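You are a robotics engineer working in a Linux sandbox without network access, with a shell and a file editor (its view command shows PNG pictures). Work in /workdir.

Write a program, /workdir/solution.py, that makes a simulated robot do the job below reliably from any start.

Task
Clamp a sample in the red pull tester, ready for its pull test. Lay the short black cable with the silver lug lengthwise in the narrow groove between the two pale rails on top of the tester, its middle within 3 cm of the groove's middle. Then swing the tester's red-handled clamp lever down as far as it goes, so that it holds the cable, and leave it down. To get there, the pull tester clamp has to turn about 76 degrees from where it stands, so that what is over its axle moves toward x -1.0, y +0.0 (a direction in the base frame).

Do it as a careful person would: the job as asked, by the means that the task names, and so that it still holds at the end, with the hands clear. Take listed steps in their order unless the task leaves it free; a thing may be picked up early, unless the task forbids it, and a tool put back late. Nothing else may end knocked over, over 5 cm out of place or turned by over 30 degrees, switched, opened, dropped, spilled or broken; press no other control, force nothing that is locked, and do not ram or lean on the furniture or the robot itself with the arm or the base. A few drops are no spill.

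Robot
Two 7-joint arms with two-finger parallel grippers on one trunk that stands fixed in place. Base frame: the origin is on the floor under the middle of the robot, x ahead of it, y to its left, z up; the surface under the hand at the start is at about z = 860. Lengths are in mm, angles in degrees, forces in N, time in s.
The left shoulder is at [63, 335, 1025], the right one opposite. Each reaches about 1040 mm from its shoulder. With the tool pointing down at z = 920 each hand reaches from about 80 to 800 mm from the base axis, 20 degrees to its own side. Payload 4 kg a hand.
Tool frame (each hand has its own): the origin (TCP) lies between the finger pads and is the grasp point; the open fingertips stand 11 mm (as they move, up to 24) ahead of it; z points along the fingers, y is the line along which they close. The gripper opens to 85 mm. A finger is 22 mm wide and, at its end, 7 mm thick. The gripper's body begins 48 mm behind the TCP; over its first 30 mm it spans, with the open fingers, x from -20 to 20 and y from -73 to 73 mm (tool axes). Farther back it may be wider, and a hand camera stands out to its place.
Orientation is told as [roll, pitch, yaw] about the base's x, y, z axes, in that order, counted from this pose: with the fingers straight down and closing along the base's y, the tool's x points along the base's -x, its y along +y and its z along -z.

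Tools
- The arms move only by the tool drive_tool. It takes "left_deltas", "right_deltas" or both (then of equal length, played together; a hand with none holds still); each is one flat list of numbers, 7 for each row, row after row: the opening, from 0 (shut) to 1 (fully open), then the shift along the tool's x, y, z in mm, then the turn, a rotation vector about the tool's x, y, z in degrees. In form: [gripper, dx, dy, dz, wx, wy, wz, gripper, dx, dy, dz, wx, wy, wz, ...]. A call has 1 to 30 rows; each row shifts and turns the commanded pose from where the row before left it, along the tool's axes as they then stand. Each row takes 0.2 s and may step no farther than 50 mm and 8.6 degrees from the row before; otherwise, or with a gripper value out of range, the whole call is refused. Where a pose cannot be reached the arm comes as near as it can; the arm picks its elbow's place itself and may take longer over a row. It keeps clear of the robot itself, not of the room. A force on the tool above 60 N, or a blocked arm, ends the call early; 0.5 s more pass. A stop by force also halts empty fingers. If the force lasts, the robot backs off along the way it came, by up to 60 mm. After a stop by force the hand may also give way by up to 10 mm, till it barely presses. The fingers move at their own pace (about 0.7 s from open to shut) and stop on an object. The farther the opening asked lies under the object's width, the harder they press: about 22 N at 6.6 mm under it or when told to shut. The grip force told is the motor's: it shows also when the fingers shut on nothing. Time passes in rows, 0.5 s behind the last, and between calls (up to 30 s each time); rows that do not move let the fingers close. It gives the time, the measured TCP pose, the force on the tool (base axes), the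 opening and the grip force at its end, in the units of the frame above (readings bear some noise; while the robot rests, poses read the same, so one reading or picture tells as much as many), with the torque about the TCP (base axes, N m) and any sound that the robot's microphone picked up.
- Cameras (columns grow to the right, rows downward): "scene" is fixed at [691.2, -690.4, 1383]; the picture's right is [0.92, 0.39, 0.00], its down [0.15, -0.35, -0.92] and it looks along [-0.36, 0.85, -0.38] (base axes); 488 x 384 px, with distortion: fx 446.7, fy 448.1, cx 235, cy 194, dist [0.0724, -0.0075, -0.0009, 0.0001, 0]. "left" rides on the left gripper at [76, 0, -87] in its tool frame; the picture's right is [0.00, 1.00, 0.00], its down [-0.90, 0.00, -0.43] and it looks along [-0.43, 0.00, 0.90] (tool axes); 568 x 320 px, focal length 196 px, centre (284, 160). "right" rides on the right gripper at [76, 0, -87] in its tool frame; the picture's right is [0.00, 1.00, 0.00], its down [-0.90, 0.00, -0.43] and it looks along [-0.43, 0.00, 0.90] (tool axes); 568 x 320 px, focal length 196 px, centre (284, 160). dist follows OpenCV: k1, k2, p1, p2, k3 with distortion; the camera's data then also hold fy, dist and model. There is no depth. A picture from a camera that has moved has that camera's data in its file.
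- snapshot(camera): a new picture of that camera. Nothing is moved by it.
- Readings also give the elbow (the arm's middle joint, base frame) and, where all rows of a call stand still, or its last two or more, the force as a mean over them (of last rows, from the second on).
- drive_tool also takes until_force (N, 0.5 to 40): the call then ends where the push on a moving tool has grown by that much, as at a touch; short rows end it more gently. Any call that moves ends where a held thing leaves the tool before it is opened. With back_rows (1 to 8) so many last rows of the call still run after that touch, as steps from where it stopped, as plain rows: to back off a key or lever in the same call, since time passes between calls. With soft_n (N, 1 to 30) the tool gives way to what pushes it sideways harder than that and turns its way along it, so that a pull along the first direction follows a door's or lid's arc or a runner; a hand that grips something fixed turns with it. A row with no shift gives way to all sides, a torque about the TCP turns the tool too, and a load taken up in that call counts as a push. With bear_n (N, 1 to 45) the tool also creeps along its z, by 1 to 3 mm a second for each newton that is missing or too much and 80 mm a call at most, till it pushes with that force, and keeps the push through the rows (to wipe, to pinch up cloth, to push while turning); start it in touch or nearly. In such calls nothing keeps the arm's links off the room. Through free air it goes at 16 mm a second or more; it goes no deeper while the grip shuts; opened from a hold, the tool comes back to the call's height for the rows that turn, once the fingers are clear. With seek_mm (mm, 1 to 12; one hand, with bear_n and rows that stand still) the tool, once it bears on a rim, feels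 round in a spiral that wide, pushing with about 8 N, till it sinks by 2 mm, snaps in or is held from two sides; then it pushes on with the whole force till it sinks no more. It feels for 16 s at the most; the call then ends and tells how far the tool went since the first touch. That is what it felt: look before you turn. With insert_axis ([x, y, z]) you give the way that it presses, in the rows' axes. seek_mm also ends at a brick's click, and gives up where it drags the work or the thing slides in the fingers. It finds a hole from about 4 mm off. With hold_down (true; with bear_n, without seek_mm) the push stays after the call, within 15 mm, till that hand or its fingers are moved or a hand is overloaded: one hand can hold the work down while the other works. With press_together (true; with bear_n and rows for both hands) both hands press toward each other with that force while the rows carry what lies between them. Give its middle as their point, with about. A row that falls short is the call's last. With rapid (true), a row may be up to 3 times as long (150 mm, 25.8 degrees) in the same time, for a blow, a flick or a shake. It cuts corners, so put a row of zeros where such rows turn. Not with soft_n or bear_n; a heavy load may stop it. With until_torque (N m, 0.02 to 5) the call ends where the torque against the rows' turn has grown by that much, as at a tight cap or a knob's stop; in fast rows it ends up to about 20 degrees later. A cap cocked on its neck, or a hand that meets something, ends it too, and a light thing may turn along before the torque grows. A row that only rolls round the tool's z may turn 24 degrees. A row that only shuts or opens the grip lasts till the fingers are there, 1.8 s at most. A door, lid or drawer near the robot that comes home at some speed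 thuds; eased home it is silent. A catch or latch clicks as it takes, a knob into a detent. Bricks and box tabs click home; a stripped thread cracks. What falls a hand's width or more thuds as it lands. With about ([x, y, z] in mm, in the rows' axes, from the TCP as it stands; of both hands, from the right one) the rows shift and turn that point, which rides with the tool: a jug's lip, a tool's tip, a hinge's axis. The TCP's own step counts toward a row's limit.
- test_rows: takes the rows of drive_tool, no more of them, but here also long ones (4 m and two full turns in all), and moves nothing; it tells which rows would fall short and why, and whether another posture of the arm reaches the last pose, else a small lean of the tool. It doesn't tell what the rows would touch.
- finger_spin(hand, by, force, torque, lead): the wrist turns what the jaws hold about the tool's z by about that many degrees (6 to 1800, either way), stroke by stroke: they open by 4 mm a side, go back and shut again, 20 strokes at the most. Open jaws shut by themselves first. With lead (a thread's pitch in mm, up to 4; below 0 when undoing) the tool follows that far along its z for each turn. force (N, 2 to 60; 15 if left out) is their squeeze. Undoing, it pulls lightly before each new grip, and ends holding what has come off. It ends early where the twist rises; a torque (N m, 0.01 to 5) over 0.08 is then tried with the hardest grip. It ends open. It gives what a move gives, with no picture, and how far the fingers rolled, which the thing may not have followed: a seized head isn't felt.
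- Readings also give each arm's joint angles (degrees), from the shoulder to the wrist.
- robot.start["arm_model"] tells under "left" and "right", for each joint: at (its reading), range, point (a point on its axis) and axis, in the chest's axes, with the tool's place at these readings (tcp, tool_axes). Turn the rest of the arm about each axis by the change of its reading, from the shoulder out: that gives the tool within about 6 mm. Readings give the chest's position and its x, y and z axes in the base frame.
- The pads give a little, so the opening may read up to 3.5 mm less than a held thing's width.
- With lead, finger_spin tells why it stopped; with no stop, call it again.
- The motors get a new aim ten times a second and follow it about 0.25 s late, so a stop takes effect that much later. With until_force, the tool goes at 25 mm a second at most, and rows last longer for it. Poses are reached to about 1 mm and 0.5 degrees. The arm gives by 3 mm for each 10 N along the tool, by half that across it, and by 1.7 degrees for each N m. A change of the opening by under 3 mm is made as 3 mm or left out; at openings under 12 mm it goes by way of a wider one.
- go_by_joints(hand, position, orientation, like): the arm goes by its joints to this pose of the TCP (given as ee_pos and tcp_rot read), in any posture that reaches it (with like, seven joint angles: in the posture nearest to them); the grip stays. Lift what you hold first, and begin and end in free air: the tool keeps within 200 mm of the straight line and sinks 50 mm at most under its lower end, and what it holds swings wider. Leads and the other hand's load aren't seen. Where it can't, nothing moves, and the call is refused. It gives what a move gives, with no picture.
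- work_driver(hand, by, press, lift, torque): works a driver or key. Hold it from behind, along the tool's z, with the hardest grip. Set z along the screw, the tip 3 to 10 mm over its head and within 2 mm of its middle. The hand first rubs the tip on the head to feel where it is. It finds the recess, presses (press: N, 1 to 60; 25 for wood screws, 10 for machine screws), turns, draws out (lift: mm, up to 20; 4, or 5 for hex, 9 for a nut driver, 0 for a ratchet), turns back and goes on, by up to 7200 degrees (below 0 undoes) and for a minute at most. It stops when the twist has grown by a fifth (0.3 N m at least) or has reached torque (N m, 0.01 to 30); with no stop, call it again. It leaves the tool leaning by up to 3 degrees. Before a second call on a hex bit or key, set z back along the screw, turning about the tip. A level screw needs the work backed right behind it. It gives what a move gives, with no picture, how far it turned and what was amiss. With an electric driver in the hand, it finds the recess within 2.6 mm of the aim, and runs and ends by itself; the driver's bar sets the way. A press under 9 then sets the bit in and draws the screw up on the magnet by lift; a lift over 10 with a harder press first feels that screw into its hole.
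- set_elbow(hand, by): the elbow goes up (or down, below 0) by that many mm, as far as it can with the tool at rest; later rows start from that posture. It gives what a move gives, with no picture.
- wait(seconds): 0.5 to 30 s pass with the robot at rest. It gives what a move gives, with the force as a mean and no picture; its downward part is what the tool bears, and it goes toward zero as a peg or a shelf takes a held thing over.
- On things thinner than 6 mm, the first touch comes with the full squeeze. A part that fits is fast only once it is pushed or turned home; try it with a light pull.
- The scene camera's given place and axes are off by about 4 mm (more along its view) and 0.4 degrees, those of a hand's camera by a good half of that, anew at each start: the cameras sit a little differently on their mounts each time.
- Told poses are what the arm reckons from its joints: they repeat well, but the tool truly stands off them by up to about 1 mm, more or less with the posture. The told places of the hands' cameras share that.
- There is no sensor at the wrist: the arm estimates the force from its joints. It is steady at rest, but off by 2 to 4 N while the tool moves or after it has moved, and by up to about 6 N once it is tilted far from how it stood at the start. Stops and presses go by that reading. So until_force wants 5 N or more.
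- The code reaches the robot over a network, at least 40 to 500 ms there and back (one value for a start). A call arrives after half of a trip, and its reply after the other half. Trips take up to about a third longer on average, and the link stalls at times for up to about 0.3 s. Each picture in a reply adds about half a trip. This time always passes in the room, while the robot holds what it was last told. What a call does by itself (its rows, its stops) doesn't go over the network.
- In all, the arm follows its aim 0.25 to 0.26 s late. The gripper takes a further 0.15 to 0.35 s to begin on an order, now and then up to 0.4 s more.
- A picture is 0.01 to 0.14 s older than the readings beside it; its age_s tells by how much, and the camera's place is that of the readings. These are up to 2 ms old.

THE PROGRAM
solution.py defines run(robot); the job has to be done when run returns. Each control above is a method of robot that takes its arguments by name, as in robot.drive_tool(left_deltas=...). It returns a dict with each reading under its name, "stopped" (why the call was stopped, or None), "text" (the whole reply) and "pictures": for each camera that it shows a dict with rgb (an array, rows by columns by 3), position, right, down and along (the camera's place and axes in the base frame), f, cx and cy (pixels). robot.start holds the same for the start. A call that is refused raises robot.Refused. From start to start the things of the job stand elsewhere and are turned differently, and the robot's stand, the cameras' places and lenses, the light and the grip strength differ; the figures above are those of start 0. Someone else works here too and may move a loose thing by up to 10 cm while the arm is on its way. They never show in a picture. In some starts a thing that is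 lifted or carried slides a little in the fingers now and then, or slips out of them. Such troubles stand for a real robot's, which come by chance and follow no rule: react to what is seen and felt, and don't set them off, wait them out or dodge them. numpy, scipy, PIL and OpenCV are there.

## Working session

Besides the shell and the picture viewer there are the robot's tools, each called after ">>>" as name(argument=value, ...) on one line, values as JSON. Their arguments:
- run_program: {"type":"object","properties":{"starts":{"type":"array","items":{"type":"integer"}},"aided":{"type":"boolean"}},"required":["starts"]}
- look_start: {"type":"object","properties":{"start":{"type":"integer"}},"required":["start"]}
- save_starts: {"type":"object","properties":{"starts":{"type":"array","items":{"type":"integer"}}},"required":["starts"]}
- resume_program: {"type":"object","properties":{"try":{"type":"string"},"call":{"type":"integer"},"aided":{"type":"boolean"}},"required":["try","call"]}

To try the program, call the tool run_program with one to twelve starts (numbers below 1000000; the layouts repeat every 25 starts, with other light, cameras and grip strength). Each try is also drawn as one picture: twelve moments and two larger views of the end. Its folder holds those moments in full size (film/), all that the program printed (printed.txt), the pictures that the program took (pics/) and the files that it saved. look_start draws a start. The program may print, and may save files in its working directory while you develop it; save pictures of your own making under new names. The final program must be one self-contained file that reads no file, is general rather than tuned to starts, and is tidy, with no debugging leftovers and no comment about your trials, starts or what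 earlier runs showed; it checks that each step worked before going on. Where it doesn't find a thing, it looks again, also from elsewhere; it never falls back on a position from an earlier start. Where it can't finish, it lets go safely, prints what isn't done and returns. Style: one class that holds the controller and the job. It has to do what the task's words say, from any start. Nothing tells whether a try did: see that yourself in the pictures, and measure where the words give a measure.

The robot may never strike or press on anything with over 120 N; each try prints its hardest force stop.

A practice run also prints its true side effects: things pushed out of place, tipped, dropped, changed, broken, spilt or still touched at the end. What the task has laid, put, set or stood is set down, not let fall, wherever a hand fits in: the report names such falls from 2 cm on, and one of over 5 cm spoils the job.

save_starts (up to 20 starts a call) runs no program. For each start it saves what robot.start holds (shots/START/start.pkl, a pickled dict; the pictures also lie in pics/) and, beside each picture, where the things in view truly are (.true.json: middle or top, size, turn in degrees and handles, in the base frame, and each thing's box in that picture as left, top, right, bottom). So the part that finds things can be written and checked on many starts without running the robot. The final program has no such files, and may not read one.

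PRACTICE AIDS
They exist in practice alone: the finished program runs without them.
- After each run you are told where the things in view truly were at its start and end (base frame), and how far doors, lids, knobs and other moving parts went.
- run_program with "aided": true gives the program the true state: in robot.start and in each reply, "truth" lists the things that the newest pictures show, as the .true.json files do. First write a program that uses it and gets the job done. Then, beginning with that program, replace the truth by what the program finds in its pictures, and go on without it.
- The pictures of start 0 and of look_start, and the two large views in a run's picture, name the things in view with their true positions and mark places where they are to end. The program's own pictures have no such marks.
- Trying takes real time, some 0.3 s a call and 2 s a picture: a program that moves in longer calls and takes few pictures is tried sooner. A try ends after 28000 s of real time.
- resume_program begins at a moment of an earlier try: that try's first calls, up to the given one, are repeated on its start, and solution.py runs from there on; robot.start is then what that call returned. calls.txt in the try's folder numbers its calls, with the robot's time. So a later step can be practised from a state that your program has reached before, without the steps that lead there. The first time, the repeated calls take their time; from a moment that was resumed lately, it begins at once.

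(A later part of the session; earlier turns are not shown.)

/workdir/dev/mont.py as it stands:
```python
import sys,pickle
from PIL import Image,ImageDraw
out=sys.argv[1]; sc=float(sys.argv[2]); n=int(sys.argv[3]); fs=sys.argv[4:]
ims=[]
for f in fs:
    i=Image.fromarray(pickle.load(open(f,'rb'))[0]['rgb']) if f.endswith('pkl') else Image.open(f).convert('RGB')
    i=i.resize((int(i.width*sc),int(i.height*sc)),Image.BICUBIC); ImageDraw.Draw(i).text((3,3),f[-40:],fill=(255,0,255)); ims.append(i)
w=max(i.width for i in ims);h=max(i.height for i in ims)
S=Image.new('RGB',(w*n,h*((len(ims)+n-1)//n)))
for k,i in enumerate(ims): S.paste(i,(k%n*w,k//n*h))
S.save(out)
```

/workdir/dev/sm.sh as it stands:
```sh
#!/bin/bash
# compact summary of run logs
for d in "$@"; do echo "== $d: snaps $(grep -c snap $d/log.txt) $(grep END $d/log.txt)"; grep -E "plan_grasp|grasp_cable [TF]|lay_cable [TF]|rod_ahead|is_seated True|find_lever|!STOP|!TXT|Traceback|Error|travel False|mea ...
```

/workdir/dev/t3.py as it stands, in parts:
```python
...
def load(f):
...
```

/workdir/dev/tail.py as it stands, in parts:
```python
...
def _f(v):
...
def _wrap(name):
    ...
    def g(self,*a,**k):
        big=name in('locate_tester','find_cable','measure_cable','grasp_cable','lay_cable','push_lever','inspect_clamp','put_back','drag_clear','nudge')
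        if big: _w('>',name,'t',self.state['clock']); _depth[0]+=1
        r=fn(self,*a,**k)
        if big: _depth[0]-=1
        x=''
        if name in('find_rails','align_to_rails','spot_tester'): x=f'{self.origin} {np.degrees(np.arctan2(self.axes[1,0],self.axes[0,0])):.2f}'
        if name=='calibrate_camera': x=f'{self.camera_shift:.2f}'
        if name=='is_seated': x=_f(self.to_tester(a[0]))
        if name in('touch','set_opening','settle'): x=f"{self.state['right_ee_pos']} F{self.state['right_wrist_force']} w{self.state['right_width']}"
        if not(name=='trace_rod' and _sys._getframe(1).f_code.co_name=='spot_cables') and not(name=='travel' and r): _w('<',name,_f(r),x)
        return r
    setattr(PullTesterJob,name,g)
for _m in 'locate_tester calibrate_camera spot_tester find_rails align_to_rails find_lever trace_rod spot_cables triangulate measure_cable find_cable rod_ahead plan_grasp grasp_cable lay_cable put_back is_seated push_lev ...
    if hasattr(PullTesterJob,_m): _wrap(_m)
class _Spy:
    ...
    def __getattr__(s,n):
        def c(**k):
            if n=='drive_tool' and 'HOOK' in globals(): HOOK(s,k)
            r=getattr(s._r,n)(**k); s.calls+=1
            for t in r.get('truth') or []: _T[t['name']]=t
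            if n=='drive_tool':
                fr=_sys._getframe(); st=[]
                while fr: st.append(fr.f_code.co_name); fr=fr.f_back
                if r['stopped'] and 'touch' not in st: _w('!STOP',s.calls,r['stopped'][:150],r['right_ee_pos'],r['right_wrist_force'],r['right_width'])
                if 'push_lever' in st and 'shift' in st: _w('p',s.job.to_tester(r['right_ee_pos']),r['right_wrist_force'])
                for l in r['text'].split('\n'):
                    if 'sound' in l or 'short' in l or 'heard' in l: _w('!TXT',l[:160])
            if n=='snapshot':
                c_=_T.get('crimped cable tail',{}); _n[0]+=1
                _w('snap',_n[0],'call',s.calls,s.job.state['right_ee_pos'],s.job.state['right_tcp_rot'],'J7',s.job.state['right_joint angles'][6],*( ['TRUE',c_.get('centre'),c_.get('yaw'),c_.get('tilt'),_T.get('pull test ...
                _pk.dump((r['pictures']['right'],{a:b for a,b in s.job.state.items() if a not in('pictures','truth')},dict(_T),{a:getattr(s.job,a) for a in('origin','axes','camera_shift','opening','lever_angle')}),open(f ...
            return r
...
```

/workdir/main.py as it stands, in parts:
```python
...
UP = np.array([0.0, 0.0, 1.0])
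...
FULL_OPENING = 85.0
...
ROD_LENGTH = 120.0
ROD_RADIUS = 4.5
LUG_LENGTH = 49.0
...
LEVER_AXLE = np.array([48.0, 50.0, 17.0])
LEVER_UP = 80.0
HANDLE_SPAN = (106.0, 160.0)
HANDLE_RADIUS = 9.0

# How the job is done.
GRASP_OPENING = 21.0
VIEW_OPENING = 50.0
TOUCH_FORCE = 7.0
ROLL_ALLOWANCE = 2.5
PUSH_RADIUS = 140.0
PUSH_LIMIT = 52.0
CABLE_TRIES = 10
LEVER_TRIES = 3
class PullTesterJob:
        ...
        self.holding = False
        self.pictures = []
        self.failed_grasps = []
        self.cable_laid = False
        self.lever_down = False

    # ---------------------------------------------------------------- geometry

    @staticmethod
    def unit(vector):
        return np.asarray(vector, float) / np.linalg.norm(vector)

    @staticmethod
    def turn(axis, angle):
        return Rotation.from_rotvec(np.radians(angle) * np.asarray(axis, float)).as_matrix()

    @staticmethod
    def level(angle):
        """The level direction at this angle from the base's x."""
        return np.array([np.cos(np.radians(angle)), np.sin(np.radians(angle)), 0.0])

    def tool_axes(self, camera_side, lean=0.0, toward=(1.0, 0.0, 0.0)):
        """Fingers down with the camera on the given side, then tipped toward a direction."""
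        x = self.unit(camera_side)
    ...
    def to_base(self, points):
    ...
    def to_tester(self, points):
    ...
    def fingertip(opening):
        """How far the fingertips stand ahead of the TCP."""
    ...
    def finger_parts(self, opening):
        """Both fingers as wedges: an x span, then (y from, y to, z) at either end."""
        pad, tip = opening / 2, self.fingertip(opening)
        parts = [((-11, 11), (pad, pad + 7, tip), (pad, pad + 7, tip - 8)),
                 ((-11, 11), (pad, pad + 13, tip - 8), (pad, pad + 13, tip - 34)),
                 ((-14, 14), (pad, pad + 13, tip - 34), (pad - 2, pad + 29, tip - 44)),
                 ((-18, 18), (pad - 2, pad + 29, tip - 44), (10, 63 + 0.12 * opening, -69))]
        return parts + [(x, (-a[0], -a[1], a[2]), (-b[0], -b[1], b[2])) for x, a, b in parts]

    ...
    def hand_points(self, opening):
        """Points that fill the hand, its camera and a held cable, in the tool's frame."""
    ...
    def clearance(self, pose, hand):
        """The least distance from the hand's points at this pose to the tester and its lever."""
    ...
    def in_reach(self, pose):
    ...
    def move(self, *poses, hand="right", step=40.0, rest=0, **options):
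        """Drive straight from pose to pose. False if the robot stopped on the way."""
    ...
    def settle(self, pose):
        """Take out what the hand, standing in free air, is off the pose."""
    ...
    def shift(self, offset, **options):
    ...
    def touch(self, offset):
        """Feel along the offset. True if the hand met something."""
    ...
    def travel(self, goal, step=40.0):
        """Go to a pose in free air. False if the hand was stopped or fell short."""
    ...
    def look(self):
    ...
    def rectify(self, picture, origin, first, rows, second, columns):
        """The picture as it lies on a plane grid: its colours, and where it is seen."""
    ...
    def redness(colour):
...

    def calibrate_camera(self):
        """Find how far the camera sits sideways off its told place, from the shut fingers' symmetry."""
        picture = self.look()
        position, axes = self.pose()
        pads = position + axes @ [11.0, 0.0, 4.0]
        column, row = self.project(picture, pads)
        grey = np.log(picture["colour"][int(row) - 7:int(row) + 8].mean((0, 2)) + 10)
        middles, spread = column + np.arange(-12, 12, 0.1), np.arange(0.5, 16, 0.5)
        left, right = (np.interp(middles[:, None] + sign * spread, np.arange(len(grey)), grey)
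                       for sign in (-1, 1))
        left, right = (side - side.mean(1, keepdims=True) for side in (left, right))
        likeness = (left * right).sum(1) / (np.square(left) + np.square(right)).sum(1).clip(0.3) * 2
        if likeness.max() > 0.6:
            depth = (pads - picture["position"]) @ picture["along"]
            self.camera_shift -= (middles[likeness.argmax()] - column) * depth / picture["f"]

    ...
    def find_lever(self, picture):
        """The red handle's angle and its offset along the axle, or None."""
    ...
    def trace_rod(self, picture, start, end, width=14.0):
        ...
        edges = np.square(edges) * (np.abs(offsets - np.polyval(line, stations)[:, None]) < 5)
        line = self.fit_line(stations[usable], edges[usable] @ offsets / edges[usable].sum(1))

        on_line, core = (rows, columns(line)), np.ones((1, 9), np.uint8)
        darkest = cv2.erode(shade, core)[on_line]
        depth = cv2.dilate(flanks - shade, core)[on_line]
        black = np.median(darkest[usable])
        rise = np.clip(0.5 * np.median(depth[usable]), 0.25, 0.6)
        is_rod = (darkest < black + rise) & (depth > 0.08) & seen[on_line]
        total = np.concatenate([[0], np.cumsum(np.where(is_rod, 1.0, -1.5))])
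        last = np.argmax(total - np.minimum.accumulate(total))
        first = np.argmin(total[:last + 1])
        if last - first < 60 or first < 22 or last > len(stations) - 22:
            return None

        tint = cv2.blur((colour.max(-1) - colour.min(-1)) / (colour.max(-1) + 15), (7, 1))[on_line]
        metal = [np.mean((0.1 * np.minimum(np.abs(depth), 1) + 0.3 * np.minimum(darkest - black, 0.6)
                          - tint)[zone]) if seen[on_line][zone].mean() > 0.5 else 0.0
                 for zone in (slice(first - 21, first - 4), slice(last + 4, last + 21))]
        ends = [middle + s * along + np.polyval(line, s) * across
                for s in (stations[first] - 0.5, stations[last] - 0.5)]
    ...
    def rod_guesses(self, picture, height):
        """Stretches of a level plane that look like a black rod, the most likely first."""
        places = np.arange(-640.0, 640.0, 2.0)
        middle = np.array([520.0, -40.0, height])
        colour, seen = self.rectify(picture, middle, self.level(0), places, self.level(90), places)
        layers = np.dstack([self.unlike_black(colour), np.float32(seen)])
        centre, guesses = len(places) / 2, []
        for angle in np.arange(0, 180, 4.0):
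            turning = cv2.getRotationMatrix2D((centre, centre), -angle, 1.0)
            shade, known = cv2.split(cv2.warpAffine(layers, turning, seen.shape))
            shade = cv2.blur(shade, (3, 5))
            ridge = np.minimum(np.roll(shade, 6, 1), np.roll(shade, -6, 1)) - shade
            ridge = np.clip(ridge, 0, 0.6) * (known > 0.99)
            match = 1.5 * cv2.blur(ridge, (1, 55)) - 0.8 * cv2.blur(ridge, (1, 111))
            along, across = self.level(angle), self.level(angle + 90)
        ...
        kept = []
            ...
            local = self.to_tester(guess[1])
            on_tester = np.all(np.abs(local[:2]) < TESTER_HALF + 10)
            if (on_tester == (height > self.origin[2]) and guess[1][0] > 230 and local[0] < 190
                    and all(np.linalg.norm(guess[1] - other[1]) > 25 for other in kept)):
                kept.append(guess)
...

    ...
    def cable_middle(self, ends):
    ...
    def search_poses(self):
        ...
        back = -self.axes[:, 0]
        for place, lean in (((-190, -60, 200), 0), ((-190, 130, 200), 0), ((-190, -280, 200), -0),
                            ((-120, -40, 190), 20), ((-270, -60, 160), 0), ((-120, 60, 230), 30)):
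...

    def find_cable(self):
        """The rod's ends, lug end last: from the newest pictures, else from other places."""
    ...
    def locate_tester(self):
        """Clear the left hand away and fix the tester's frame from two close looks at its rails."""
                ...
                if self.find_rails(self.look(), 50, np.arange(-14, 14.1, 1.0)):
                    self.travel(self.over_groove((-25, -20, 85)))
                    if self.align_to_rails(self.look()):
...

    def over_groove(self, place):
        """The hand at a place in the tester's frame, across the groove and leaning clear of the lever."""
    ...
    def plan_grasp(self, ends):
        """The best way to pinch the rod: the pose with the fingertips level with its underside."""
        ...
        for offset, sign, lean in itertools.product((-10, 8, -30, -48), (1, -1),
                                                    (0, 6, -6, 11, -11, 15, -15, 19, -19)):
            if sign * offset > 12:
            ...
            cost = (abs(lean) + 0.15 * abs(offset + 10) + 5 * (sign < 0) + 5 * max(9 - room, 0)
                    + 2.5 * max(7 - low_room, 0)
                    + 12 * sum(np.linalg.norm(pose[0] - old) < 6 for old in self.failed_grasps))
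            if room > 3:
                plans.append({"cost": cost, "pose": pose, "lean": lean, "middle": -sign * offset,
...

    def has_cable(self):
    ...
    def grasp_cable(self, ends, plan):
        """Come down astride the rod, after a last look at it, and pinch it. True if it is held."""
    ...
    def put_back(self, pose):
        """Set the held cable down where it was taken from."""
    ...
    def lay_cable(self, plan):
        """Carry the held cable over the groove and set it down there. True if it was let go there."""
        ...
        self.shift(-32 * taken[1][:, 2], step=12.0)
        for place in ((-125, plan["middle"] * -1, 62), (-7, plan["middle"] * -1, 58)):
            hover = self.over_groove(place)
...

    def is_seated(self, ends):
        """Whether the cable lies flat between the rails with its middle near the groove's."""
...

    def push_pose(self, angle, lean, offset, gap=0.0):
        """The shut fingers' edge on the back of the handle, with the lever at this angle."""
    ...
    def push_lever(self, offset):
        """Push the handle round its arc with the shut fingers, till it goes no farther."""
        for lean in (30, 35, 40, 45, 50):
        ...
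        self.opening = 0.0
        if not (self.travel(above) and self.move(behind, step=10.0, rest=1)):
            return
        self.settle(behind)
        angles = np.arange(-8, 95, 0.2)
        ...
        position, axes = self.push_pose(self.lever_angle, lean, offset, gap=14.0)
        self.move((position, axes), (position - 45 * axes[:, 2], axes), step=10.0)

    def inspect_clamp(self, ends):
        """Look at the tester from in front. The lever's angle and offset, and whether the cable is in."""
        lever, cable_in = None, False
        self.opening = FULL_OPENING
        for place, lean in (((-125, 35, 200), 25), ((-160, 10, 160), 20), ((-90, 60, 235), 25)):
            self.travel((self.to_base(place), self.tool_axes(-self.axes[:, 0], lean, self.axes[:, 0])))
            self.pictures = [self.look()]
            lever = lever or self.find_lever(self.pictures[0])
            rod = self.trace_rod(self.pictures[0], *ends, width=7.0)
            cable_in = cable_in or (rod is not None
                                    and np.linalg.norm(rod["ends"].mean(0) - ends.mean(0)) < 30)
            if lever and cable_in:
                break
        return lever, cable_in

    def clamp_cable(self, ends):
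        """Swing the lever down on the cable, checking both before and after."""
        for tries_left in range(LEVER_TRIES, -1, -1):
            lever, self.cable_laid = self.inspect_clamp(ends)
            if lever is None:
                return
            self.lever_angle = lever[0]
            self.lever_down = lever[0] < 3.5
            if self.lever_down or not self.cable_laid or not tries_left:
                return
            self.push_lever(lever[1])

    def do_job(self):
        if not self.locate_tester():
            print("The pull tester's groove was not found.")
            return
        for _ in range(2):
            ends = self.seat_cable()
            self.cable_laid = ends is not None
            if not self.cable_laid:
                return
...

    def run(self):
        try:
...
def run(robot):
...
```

```bash
cd /workdir && for s in 5 13 26 19 10 35; do echo == $s; grep -A9 -m1 "> lay_cable" runs/010_start$s/log.txt | grep -E "settle|touch|set_open|snap" | tr -s ' ' | cut -c1-140; done; echo; grep -A26 -m1 "< lay_cable" runs/010_start5/log.txt | tr -s ' '| cut -c1-330
```

```text
== 5
 snap 7 call 21 [642.9, -24.0, 997.8] [20.1, -0.1, -90.7] J7 56.1 TRUE [649.0, -11.0, 979.0] 89.0 20 80.0
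 < settle None [640.6, -23.0, 982.6] F[2.0, -1.0, -0.2] w9.4
 < touch False [642.7, -23.3, 971.0] F[4.0, -0.8, 5.9] w9.4
 < set_opening None [643.3, -23.2, 971.6] F[2.1, -1.7, 0.2] w17.3
 snap 8 call 29 [588.2, -22.0, 1029.0] [19.4, 0.1, -90.1] J7 53.1 TRUE [652.0, -10.0, 945.0] 90.0 0 80.0
== 13
 snap 7 call 22 [691.7, -70.5, 997.0] [19.9, -0.2, -90.3] J7 65.3 TRUE [697.0, -59.0, 979.0] 90.0 20 80.0
 < settle None [690.5, -70.9, 982.4] F[-0.9, 0.2, 0.2] w9.2
 < touch False [692.8, -71.3, 970.3] F[1.8, 1.3, 2.7] w9.2
 < set_opening None [693.5, -71.5, 970.8] F[0.8, 0.5, 0.8] w17.3
 snap 8 call 29 [636.9, -70.5, 1028.0] [20.4, 0.1, -90.1] J7 62.2 TRUE [702.0, -60.0, 945.0] 90.0 0 80.0
== 26
 snap 7 call 20 [641.8, -75.2, 998.2] [20.3, 0.1, -90.3] J7 66.3 TRUE [648.0, -60.0, 980.0] 90.0 20 80.0
 < settle None [639.5, -76.7, 983.0] F[-1.5, 2.1, 1.0] w9.2
 < touch True [639.3, -76.7, 973.6] F[-2.7, 2.2, 0.5] w9.2
 < set_opening None [639.3, -76.7, 975.3] F[-1.4, 2.1, 1.5] w17.2
 snap 8 call 27 [586.9, -74.6, 1028.3] [19.9, -0.4, -90.1] J7 62.9 TRUE [652.0, -62.0, 945.0] 90.0 0 80.0
== 19
 snap 15 call 41 [642.3, -109.3, 997.4] [20.2, -0.1, -90.0] J7 91.3 TRUE [649.0, -59.0, 977.0] 89.0 20 80.0
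 < settle None [639.9, -110.5, 982.7] F[-1.5, 0.4, 1.4] w9.2
 < touch True [642.3, -111.1, 970.8] F[2.3, -1.0, 1.0] w9.2
 < set_opening None [643.2, -111.1, 971.2] F[2.6, -0.8, 2.0] w17.2
 snap 16 call 48 [586.0, -71.1, 1029.6] [19.2, -0.1, -89.7] J7 84.8 TRUE [653.0, -61.0, 945.0] 90.0 0 80.0
== 10
 snap 7 call 23 [642.7, -20.2, 998.5] [20.1, 0.3, -89.9] J7 52.1 TRUE [650.0, -14.0, 976.0] 90.0 13 80.0
 < settle None [640.8, -14.6, 982.8] F[1.2, -2.0, 0.8] w9.4
 < touch False [642.4, -14.8, 970.5] F[2.9, -1.2, 4.3] w9.4
 < set_opening None [643.2, -14.9, 971.2] F[3.2, -1.5, 1.8] w17.1
 snap 8 call 30 [588.0, -21.4, 1028.6] [20.1, -0.3, -90.0] J7 48.3 TRUE [653.0, -9.0, 945.0] 91.0 0 80.0
== 35
 snap 11 call 33 [642.2, -19.9, 998.3] [20.1, 0.1, -90.3] J7 49.5 TRUE [650.0, -9.0, 976.0] 90.0 14 80.0
 < settle None [640.3, -21.1, 982.6] F[0.3, 1.2, -0.2] w9.2
 < touch False [642.0, -21.0, 970.8] F[2.0, 1.8, 4.5] w9.2
 < set_opening None [642.9, -21.2, 971.1] F[1.3, 1.8, 1.0] w17.5
 snap 12 call 40 [587.2, -19.7, 1028.7] [20.0, -0.2, -90.0] J7 46.2 TRUE [653.0, -10.0, 945.0] 90.0 0 80.0

 < lay_cable True 
 > measure_cable t 36.0
 snap 8 call 29 [588.2, -22.0, 1029.0] [19.4, 0.1, -90.1] J7 53.1 TRUE [652.0, -10.0, 945.0] 90.0 0 80.0
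 < trace_rod {ends:[653.7 -99. 946.9 653.5 24. 946.3], metal:0.10, lug:0.43, depth:0.77, warmth:0.18} 
 snap 9 call 31 [644.5, -22.5, 1049.2] [19.4, 0.1, -90.1] J7 58.0 TRUE [652.0, -10.0, 945.0] 90.0 0 80.0
 < trace_rod {ends:[ 651.6 -100. 944.9 652.2 23. 944.9], metal:0.18, lug:0.52, depth:0.69, warmth:0.06} 
 < triangulate [650. -93.1 953.4 651.1 24.3 950.5] 
 < measure_cable [650. -93.1 953.4 651.1 24.3 950.5] 
 < is_seated False [ 0.6 -80.1 13.4 0.8 37.3 10.5]
 < plan_grasp {cost:16.00, pose:([646.9 -19.4 971. ], []), lean:-11, middle:-10, rod_end:74.50} 
 > grasp_cable t 39.0
 < settle None [640.6, -18.3, 1002.9] F[2.1, -2.0, -0.8] w20.9
 snap 10 call 34 [640.6, -18.3, 1002.9] [-11.0, 1.2, 89.7] J7 -106.8 TRUE [652.0, -10.0, 945.0] 90.0 0 80.0
 < trace_rod {ends:[650.7 -96.6 953.6 655.7 24.4 951.3], metal:-0.05, lug:0.23, depth:0.74, warmth:0.12} 
 < touch True [649.4, -19.6, 975.4] F[-0.8, -1.6, 2.1] w20.9
 < set_opening None [649.2, -19.1, 975.3] F[-0.1, -1.9, 0.6] w13.7
 < touch False [649.6, -19.4, 971.4] F[-1.0, -1.4, 1.3] w13.7
 !STOP 40 stopped in row 1 (right hand): the force on the tool passed its limit at 60 N (the readings are from after the stop); the commanded pose is now the me [650.6, -18.8, 975.0] [0.6, -1.0, 0.1] 0.0
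 < set_opening None [650.6, -18.8, 975.0] F[0.6, -1.0, 0.1] w0.0
 < set_opening None [651.1, -18.8, 977.1] F[1.2, -0.8, 1.2] w16.9
 < grasp_cable False 
 snap 11 call 43 [641.3, -17.6, 1019.1] [-11.4, 1.3, 89.7] J7 -107.5 TRUE [646.0, -9.0, 945.0] 89.0 0 80.0
 > find_cable t 57.4
 < spot_cables ({ends:[ 665.6 -118.6 944.5 666.3 -4. 944.5], metal:0.00, lug:0.41, depth:0.60, warmth:0.81, score:0.51}, {ends:[643.7 -97.9 944.5 645.5 -6.7 944.5], metal:0.00, lug:0.25, depth:0.76, warmth:0.20, score:0.28}, {ends:[641.4 -97.5 944.5 647. -6.1 944.5], metal:0.00, lug:0.13, depth:0.66, warmth:0.28, score:0.19}) 
 > measure_cable t 57.4
 snap 12 call 45 [604.2, -46.2, 1028.5] [19.9, -0.1, -90.4] J7 54.6 TRUE [646.0, -9.0, 945.0] 89.0 0 80.0
 < trace_rod {ends:[ 665.1 -118.1 944.3 666.2 -21.1 944.5], metal:-0.12, lug:0.39, depth:0.51, warmth:0.90} 
```

```bash
cd /workdir && grep -A12 -m1 "plan_grasp" runs/010_start19/log.txt | tr -s ' '| cut -c1-260; python3 dev/mont.py /tmp/m.png 1.2 2 runs/010_start19/s0{5,6}.pkl runs/010_start5/s{09,10}.pkl
```

```text
 < plan_grasp {cost:14.25, pose:([ 413.2 -352.1 884.3], []), lean:0, middle:30, rod_end:65.50} 
 > grasp_cable t 19.0
 < settle None [413.0, -352.5, 916.1] F[-1.7, -0.1, 1.3] w21.6
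 snap 6 call 13 [413.0, -352.5, 916.1] [-0.1, -0.2, -89.5] J7 124.6 TRUE [412.0, -319.0, 865.0] 90.0 0 80.0
 < trace_rod {ends:[ 413.1 -409.1 864.5 413.1 -286.1 864.5], metal:-0.03, lug:0.17, depth:1.02, warmth:0.52} 
 !STOP 14 stopped in row 3 (right hand): the force on the tool changed by as much as was asked; the commanded pose now lies on the row's line, as far along as t [414.2, -352.3, 903.0] [0.0, 0.4, 3.1] 21.6
 < set_opening None [413.4, -352.6, 903.1] F[-0.5, -0.6, 1.2] w16.4
 < grasp_cable False 
 snap 7 call 17 [413.2, -352.2, 947.5] [0.0, -0.2, -89.5] J7 120.3 TRUE [412.0, -319.0, 865.0] 90.0 0 80.0
 > find_cable t 27.7
 < spot_cables ({ends:[ 413.6 -408.1 864.5 412.7 -285.9 864.5], metal:-0.01, lug:0.18, depth:0.95, warmth:0.50, score:0.74}, {ends:[ 413. -407.5 864.5 413. -286.4 864.5], metal:-0.03, lug:0.16, depth:0.96, warmth:0.50, score:0.72}, {ends:[ 412.6 -407.9 864.5 4
 > measure_cable t 27.7
 snap 8 call 19 [381.9, -332.5, 964.3] [0.3, 0.1, -89.6] J7 110.5 TRUE [412.0, -319.0, 865.0] 90.0 0 80.0
```

View /tmp/m.png

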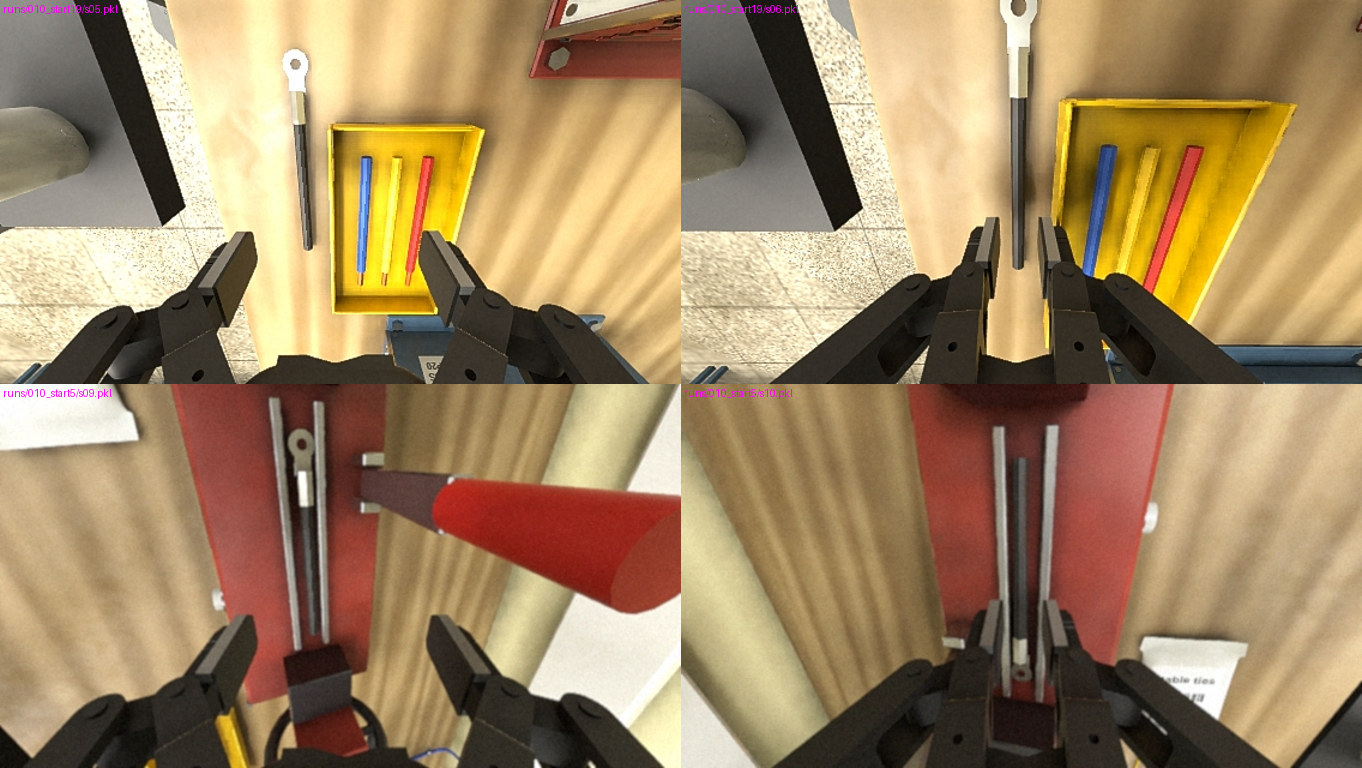

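```bash
cd /workdir && cat > dev/t6.py <<'E'
import sys; sys.path.insert(0,'dev')
from t3 import *
import cv2
ims=[]
for f in sorted(glob.glob('runs/0[01][089]_start*/s*.pkl')):
    j,p,T=load(f)
    if j.origin is None: continue
    cam=j.to_tester(p['position'])
    if not(-65<cam[0]<-25 and 30<cam[1]<80 and 150<cam[2]<200 and j.opening>50): continue
    C=j.to_tester(T['crimped cable tail']['centre'])
    key=(f.split('/')[1],round(C[0]/2))
    if key in [k for k,_ in ims]: continue
    xs=np.arange(-30,30.1,.5); ys=np.arange(-110,110.1,.5)
    c,seen=j.rectify(p,j.to_base([0,0,4.7]),j.axes[:,0],xs,j.axes[:,1],ys)
    r=j.redness(c)
    top=np.median(r[(abs(xs)>20)])
    prof=r[:,(ys>-70)&(ys<20)].mean(1)[abs(xs)<=11][::2]
    print(f[5:-4],np.round(C[:2]),f'{top:.2f}',' '.join(f'{int(100*v):3d}' for v in prof))
    ims.append((key,np.hstack([np.uint8(c[20:-20]),cv2.cvtColor(np.uint8(np.clip(r[20:-20]/top*200,0,255)),cv2.COLOR_GRAY2RGB)])))
cv2.imwrite('/tmp/o.png',np.vstack([i for _,i in ims])[...,::-1])
E
python3 dev/t6.py
```

```text
008_start0/s03 [-200.  -77.] 0.70   0   5  19  48  66  70  72  72  73  73  72  73  73  73  72  72  72  72  72  72  70  64  50
008_start0/s09 [4. 2.] 0.68   0   9  33  51  57  60  61  61  62  61  55  42  25  10   2   0  -2  -2  -2   1   6   9   2
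009_start0/s03 [-200.  -77.] 0.70   0   6  23  52  67  71  72  72  73  73  73  73  73  73  72  72  72  72  73  72  69  62  46
009_start0/s09 [0. 2.] 0.67   0   4  23  44  50  52  48  36  18   6   0  -1  -2  -3  -2   2  14  31  46  54  56  47  22
010_start10/s03 [-112. -121.] 0.76  11  27  54  71  76  78  78  79  80  80  80  80  79  79  79  79  79  79  78  77  72  60  34
010_start10/s09 [3. 2.] 0.73  11  28  51  60  63  65  65  65  62  52  37  21  10   5   3   2   3   4   6  11  19  15   5
010_start13/s03 [-269. -121.] 0.79  14  32  63  78  82  83  83  83  83  83  83  83  83  83  83  83  83  84  83  82  76  67  45
010_start13/s09 [2. 1.] 0.77  11  26  50  61  65  67  68  68  63  52  37  20  12   8   7   7   9  12  21  37  52  47  22
010_start13/s13 [-4.  1.] 0.76   8  14  17  12   9   7   6   7   9  16  27  41  55  64  70  72  74  75  75  74  70  58  31
010_start19/s03 [-238. -258.] 0.75  11  31  60  71  75  77  78  78  78  78  79  78  77  77  77  77  77  77  77  76  72  61  39
010_start19/s17 [ 3. -0.] 0.72   8  24  47  57  62  63  64  64  61  53  39  22  10   5   3   2   3   4   9  20  37  36  15
010_start26/s03 [-240. -160.] 0.73  10  21  44  67  76  78  79  79  79  79  79  79  79  79  79  79  79  78  78  77  73  63  41
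010_start26/s09 [3. 3.] 0.69   9  23  44  57  62  65  65  60  51  37  21  10   5   3   3   4   8  17  30  41  40  26  11
010_start26/s13 [5. 3.] 0.69  12  29  50  61  65  67  68  68  67  65  59  49  35  21  11   6   4   3   4   6   6   5   2
010_start26/s27 [-2.  3.] 0.69   6  16  27  24  14   8   5   3   3   3   5  12  24  40  53  61  65  68  68  66  56  37  18
010_start26/s33 [-3.  3.] 0.69   4   7   9   6   4   3   3   3   5  11  23  38  51  60  66  69  70  71  70  67  59  41  21
010_start35/s03 [-111. -123.] 0.72   6  20  45  64  71  74  74  75  75  75  76  75  75  75  75  76  76  76  75  73  67  52  26
010_start35/s13 [ 4. -1.] 0.69   2  10  29  49  58  61  62  62  60  53  39  22   9   2   0  -1  -1  -1   2  10  18  18   6
010_start5/s03 [-236.   74.] 0.74  25  50  67  73  75  76  77  78  79  79  78  77  77  78  78  77  77  77  75  71  59  37  16
010_start5/s09 [2. 3.] 0.70  13  29  48  57  60  61  59  52  39  24  12   6   3   2   1   2   5  12  23  33  30  15   5
010_start5/s15 [-4.  4.] 0.72   5   7   7   5   3   2   1   2   6  15  27  40  52  60  64  66  68  68  68  65  56  35  16
```

View /tmp/o.png

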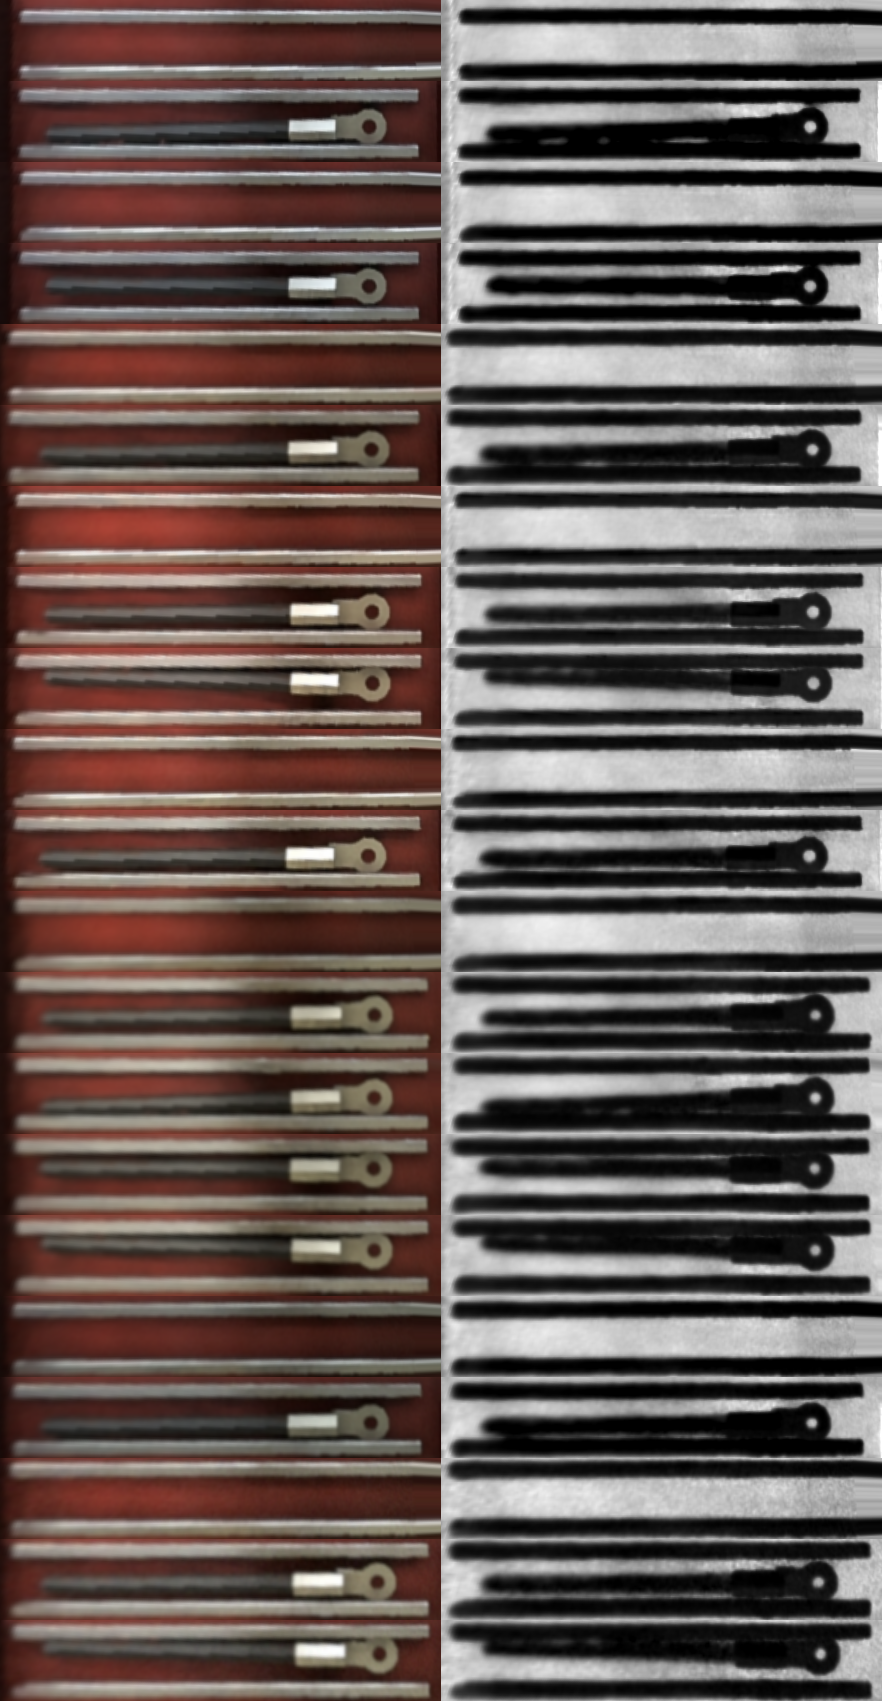

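```bash
cd /workdir && cp main.py dev/main_v1.py && python3 - <<'E'
s=open('main.py').read()
def rep(a,b,new):
    global s
    i=s.index(a); j=s.index(b,i); s=s[:i]+new+s[j:]
def sub(a,b):
    global s
    assert s.count(a)==1,(a,s.count(a)); s=s.replace(a,b)

sub("GRASP_OPENING = 21.0\nVIEW_OPENING = 50.0\n","GROOVE_VIEW = (-20.0, -5.0, 100.0)\nGRASP_OPENING = 18.0\n")
sub("ROLL_ALLOWANCE = 2.5","ROLL_ALLOWANCE = 3.0")
sub("(pad, pad + 7, tip - 8)),\n                 ((-11, 11), (pad, pad + 13, tip - 8)","(pad, pad + 7, tip - 5)),\n                 ((-11, 11), (pad, pad + 13, tip - 5)")
sub("self.over_groove((-25, -20, 85))","self.over_groove(GROOVE_VIEW)")
sub('''    def calibrate_camera(self):''','''    @staticmethod
    def longest_run(flags):
        """First and last index of the longest stretch that is true but for small gaps."""
        total = np.concatenate([[0], np.cumsum(np.where(flags, 1.0, -1.5))])
        last = np.argmax(total - np.minimum.accumulate(total))
        return np.argmin(total[:last + 1]), last

    def calibrate_camera(self):''')
rep("        is_rod = (darkest","        if last - first < 60","        first, last = self.longest_run((darkest < black + rise) & (depth > 0.08) & seen[on_line])\n")
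sub('''            if (on_tester == (height > self.origin[2]) and guess[1][0] > 230 and local[0] < 190
                    and all''','''            in_front = guess[1][0] > 230 and local[0] < 0 and -400 < local[1] < 320
            if ((on_tester if height > self.origin[2] else in_front and not on_tester)
                    and all''')
sub("(-190, -280, 200), -0)","(-190, -280, 200), 0)")
sub("(0, 6, -6, 11, -11, 15, -15, 19, -19)","(0, 6, -6, 11, -11)")
sub("2.5 * max(7 - low_room, 0)","4 * max(7 - low_room, 0)")
sub("if room > 3:","if room > 6 and low_room > 0:")
sub('plan["middle"] * -1, 62), (-7, plan["middle"] * -1, 58)','-plan["middle"], 62), (-7, -plan["middle"], 58)')
rep("    def is_seated(self, ends):","    def push_pose(",'''    def drag_cable(self, point, way):
        """Press the shut fingertips on the cable at a point and slide it the given level way."""
        self.opening = 0.0
        hand, plans = self.hand_points(0.0), []
        for side, lean in itertools.product((1, -1), (0, 6, 12, 18)):
            axes = self.tool_axes(side * way, lean, self.axes[:, 0])
            pose = (point + ROD_RADIUS * UP - self.fingertip(0) * axes[:, 2], axes)
            above = (pose[0] - 15 * axes[:, 2], axes)
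            room = min(self.clearance((pose[0] + 6 * UP + share * way, axes), hand) for share in (0, 1))
            if room > 2 and self.in_reach(above) and self.in_reach((above[0] + way, axes)):
                plans.append((lean + 5 * max(10 - room, 0), above))
        if not plans:
            return
        above = min(plans, key=lambda plan: plan[0])[1]
        if self.travel((above[0] - 25 * above[1][:, 2], above[1])) and self.move(above, step=8.0):
            self.settle(above)
            if self.touch(24 * above[1][:, 2]):
                self.shift(way, step=4.0, bear_n=DRAG_FORCE)
                self.aim["right"] = self.pose()
        self.shift(-35 * self.aim["right"][1][:, 2], step=15.0, rest=1)

    def free_cable(self, ends):
        """Drag a cable that can't be pinched away from what is beside it."""
        middle = self.cable_middle(ends)
        across = self.unit(np.cross(UP, ends[1] - ends[0]))
        across *= -np.sign(across @ self.axes[:, 0])
        self.drag_cable(middle, 45 * across)

    def cable_in_groove(self):
        """Look down into the groove. True if the whole cable hides its red floor, near the middle."""
        self.opening = FULL_OPENING
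        self.travel(self.over_groove(GROOVE_VIEW))
        self.pictures = [self.look()]
        xs, ys = np.arange(-35.0, 7.6, 0.5), np.arange(-107.0, 108.0)
        colour, seen = self.rectify(self.pictures[0], self.to_base([0, 0, ROD_RADIUS]),
                                    self.axes[:, 0], xs, self.axes[:, 1], ys)
        red = self.redness(colour)
        covered = (red < 0.45 * np.median(red[xs < -22])) & seen
        first, last = self.longest_run(covered[xs >= -7.5].sum(0) / 2 > 4)
        return last - first > ROD_LENGTH + LUG_LENGTH - 12 and abs(ys[0] + (first + last) / 2) < 26

    def seat_cable(self):
        """Take the cable from wherever it is to the groove. True once it is seen lying there."""
        for _ in range(CABLE_TRIES):
            ends = self.find_cable()
            if ends is None:
                return self.cable_in_groove()
            on_tester = ends[:, 2].min() > self.origin[2] - 10
            if on_tester and self.cable_in_groove():
                return True
            plan = self.plan_grasp(ends)
            if plan is None:
                self.free_cable(ends)
            elif self.grasp_cable(ends, plan) and self.lay_cable(plan):
                if self.cable_in_groove():
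                    return True
                continue
            elif self.has_cable():
                self.put_back(plan["pose"])
            self.pictures = [self.look()]
        return False

''')
sub("TOUCH_FORCE = 7.0\n","TOUCH_FORCE = 7.0\nDRAG_FORCE = 9.0\n")
sub('''        """Push the handle round its arc with the shut fingers, till it goes no farther."""''','''        """Push the handle round its arc with the shut fingers. True if it was felt to reach its stop."""''')
sub('''self.move(behind, step=10.0, rest=1)):
            return
''','''self.move(behind, step=10.0, rest=1)):
            return False
''')
rep("        self.move((position, axes), (position - 45 * axes[:, 2], axes), step=10.0)","    def run(self):",'''        self.move((position, axes), (position - 45 * axes[:, 2], axes), step=10.0)
        return angle < LEVER_DOWN

    def see_lever(self):
        """Look at the lever from in front. Its angle and its offset along the axle, or None."""
        self.opening = FULL_OPENING
        for place, lean in (((-125, 35, 200), 25), ((-160, 10, 160), 20), ((-90, 60, 235), 25)):
            self.travel((self.to_base(place), self.tool_axes(-self.axes[:, 0], lean, self.axes[:, 0])))
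            lever = self.find_lever(self.look())
            if lever is not None:
                return lever
        return None

    def clamp_cable(self):
        """Swing the lever down. True once it was felt at its stop and is seen to stay there."""
        lever = self.see_lever()
        for _ in range(LEVER_TRIES):
            if lever is None:
                break
            self.lever_angle = lever[0]
            at_stop = self.push_lever(lever[1])
            lever = self.see_lever()
            if at_stop and lever is not None and lever[0] < LEVER_DOWN + 4:
                return True
        return False

    def do_job(self):
        if not self.locate_tester():
            print("The pull tester's groove was not found.")
            return
        self.cable_laid = self.seat_cable()
        self.lever_down = self.cable_laid and self.clamp_cable()
        if self.lever_down:
            self.cable_laid = self.cable_in_groove()
        self.travel(self.over_groove((-170, -20, 220)))

''')
sub("LEVER_UP = 80.0\n","LEVER_UP = 80.0\nLEVER_DOWN = 3.0\n")
open('main.py','w').write(s)
t=open('dev/tail.py').read()
t=t.replace("'inspect_clamp','put_back','drag_clear','nudge')","'put_back','drag_cable')").replace("is_seated push_lever inspect_clamp","cable_in_groove push_lever").replace("drag_clear nudge","drag_cable")
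t=t.replace("        if name=='is_seated': x=_f(self.to_tester(a[0]))\n","")
t=t.replace("if 'push_lever' in st and 'shift' in st:","if ('push_lever' in st or 'drag_cable' in st) and 'shift' in st:")
open('dev/tail.py','w').write(t)
E
sed -i 's/is_seated True/cable_in_groove/; s/drag_clear/> drag_cable|push_lever [TF]/' dev/sm.sh
cat main.py dev/tail.py > solution.py; python3 dev/t1.py
```

```text
0:0.94/0.67 1:0.92/0.17 2:0.99/0.54 3:0.97/0.59 4:0.81/0.51 5:0.81/0.58 6:0.88/0.39 7:0.86/0.53 8:0.85/0.35 9:0.92/0.71 10:0.76/0.47 11:0.98/0.45 12:0.91/0.36 13:0.88/0.47 14:0.94/0.32 15:0.90/0.45 16:0.90/0.65 17:0.84/0.00 18:0.88/0.54 19:0.72/0.48 20:0.81/0.03 21:0.99/0.04 22:0.88/0.46 23:1.00/0.30 24:0.88/0.34 25:0.92/0.24 26:0.59/0.54 27:0.97/0.64 28:0.95/0.46 29:0.92/0.57 30:0.81/0.71 31:0.99/0.37 32:0.92/0.57 33:0.80/0.14 34:0.81/0.49 35:0.63/0.64 36:0.98/0.37 37:0.87/0.56 38:0.70/0.43 39:0.99/0.45
```

>>> run_program(starts=[10,19], aided=true)

```text
start 10: the program ran to its end; ended at 144 s after 72 calls; force stops 0; side effects: none; picture: runs/011_start10/film.png
truly, at the start (base frame, mm): crimped cable tail middle [538.0, -132.0, 865.0], turned 90.0 degrees; pull tester groove top [650.0, -10.0, 940.0], turned -90.0 degrees; pull tester clamp middle [684.0, 40.0, 1037.0], turned to 80.0 degrees (shut 0.0, open 80.0); bag of cable ties middle [481.0, 149.0, 866.0]; stripped cable tail middle [465.0, -330.0, 868.0], turned -90.0 degrees; pull tester wheel middle [658.0, -206.0, 990.0], turned to 0.0 degrees (shut 0.0, open 360.0); pull tester zero button middle [574.0, -60.0, 912.0], slid to -0.0 (shut 0.0, open 4.0); stripped cable tail middle [490.0, -330.0, 868.0], turned -90.0 degrees; stripped tail tray middle [490.0, -330.0, 872.0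], turned -180.0 degrees; stripped cable tail middle [515.0, -330.0, 868.0], turned -90.0 degrees; hot air dial middle [540.0, 375.0, 891.0], turned to -0.0 degrees (shut 0.0, open 120.0); length of yellow wire middle [448.0, 402.0, 862.0]; sleeved cable tail middle [429.0, 416.0, 865.0], turned -94.0 degrees
truly, at the end (base frame, mm): crimped cable tail middle [653.0, -8.0, 945.0], turned 90.0 degrees; pull tester groove top [650.0, -10.0, 940.0], turned -90.0 degrees; pull tester clamp middle [617.0, 40.0, 957.0], turned to -0.0 degrees (shut 0.0, open 80.0); pull tester zero button middle [574.0, -60.0, 912.0], slid to -0.0 (shut 0.0, open 4.0); pull tester wheel middle [658.0, -206.0, 990.0], turned to 0.0 degrees (shut 0.0, open 360.0); bag of cable ties middle [481.0, 149.0, 866.0]; sleeved cable tail middle [429.0, 416.0, 865.0], turned -94.0 degrees; stripped cable tail middle [490.0, -330.0, 868.0], turned -90.0 degrees; stripped cable tail middle [465.0, -330.0, 868.0], turned -90.0 degrees; stripped cable tail middle [515.0, -330.0, 868.0], turned -90.0 degrees; length of yellow wire middle [448.0, 402.0, 862.0]; stripped tail tray middle [490.0, -330.0, 872.0], turned -180.0 degrees; wiring bench first drawer middle [531.0, 0.0, 735.0], slid to 0.0 (shut 0.0, open 360.0); hot air dial middle [540.0, 375.0, 891.0], turned to -0.0 degrees (shut 0.0, open 120.0)
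truly, parts that move: pull tester clamp turns from 0 (shut) to 80 (open) degrees: 80 at the start, -0 to 80 on the way, -0 at the end; pull tester wheel turns from 0 (shut) to 360 (open) degrees: 0 at the start, 0 to 0 on the way, 0 at the end; pull tester zero button slides from 0 (shut) to 4 (open) mm: -0 at the start, -0 to -0 on the way, -0 at the end; hot air dial turns from 0 (shut) to 120 (open) degrees: -0 at the start, -0 to -0 on the way, -0 at the end; wiring bench first drawer slides from 0 (shut) to 360 (open) mm: 0 at the start, 0 to 0 on the way, 0 at the end
Done: the cable lies in the groove and the clamp lever is down.

start 19: the program ran to its end; ended at 99 s after 56 calls; force stops 0; side effects: none; picture: runs/011_start19/film.png
truly, at the start (base frame, mm): crimped cable tail middle [412.0, -319.0, 865.0], turned 90.0 degrees; pull tester groove top [650.0, -60.0, 940.0], turned -90.0 degrees; pull tester clamp middle [684.0, -10.0, 1037.0], turned to 80.0 degrees (shut 0.0, open 80.0); bag of cable ties middle [481.0, 100.0, 866.0]; hot air dial middle [539.0, 325.0, 891.0], turned to 0.0 degrees (shut 0.0, open 120.0); length of yellow wire middle [448.0, 352.0, 862.0]; pull tester zero button middle [574.0, -110.0, 912.0], slid to -0.0 (shut 0.0, open 4.0); sleeved cable tail middle [429.0, 366.0, 865.0], turned -94.0 degrees; pull tester wheel middle [658.0, -256.0, 990.0], turned to 0.0 degrees (shut 0.0, open 360.0)
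truly, at the end (base frame, mm): crimped cable tail middle [654.0, -60.0, 945.0], turned 91.0 degrees; pull tester groove top [650.0, -60.0, 940.0], turned -90.0 degrees; pull tester clamp middle [617.0, -10.0, 957.0], turned to -0.0 degrees (shut 0.0, open 80.0); pull tester zero button middle [574.0, -110.0, 912.0], slid to -0.0 (shut 0.0, open 4.0); pull tester wheel middle [658.0, -256.0, 990.0], turned to 0.0 degrees (shut 0.0, open 360.0); bag of cable ties middle [481.0, 100.0, 866.0]; stripped cable tail middle [491.0, -380.0, 868.0], turned -90.0 degrees; stripped cable tail middle [466.0, -380.0, 868.0], turned -90.0 degrees; stripped cable tail middle [516.0, -380.0, 868.0], turned -90.0 degrees; sleeved cable tail middle [429.0, 366.0, 865.0], turned -94.0 degrees; stripped tail tray middle [491.0, -380.0, 872.0], turned 180.0 degrees; wiring bench first drawer middle [531.0, -50.0, 735.0], slid to 0.0 (shut 0.0, open 360.0); length of yellow wire middle [448.0, 352.0, 862.0]
truly, parts that move: pull tester clamp turns from 0 (shut) to 80 (open) degrees: 80 at the start, -0 to 80 on the way, -0 at the end; hot air dial turns from 0 (shut) to 120 (open) degrees: 0 at the start, 0 to 0 on the way, 0 at the end; pull tester zero button slides from 0 (shut) to 4 (open) mm: -0 at the start, -0 to -0 on the way, -0 at the end; pull tester wheel turns from 0 (shut) to 360 (open) degrees: 0 at the start, 0 to 0 on the way, 0 at the end; wiring bench first drawer slides from 0 (shut) to 360 (open) mm: 0 at the start, 0 to 0 on the way, 0 at the end; crimp press guard slides from 0 (shut) to 80 (open) mm: 80 at the start, 80 to 80 on the way, 80 at the end
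Done: the cable lies in the groove and the clamp lever is down.
```

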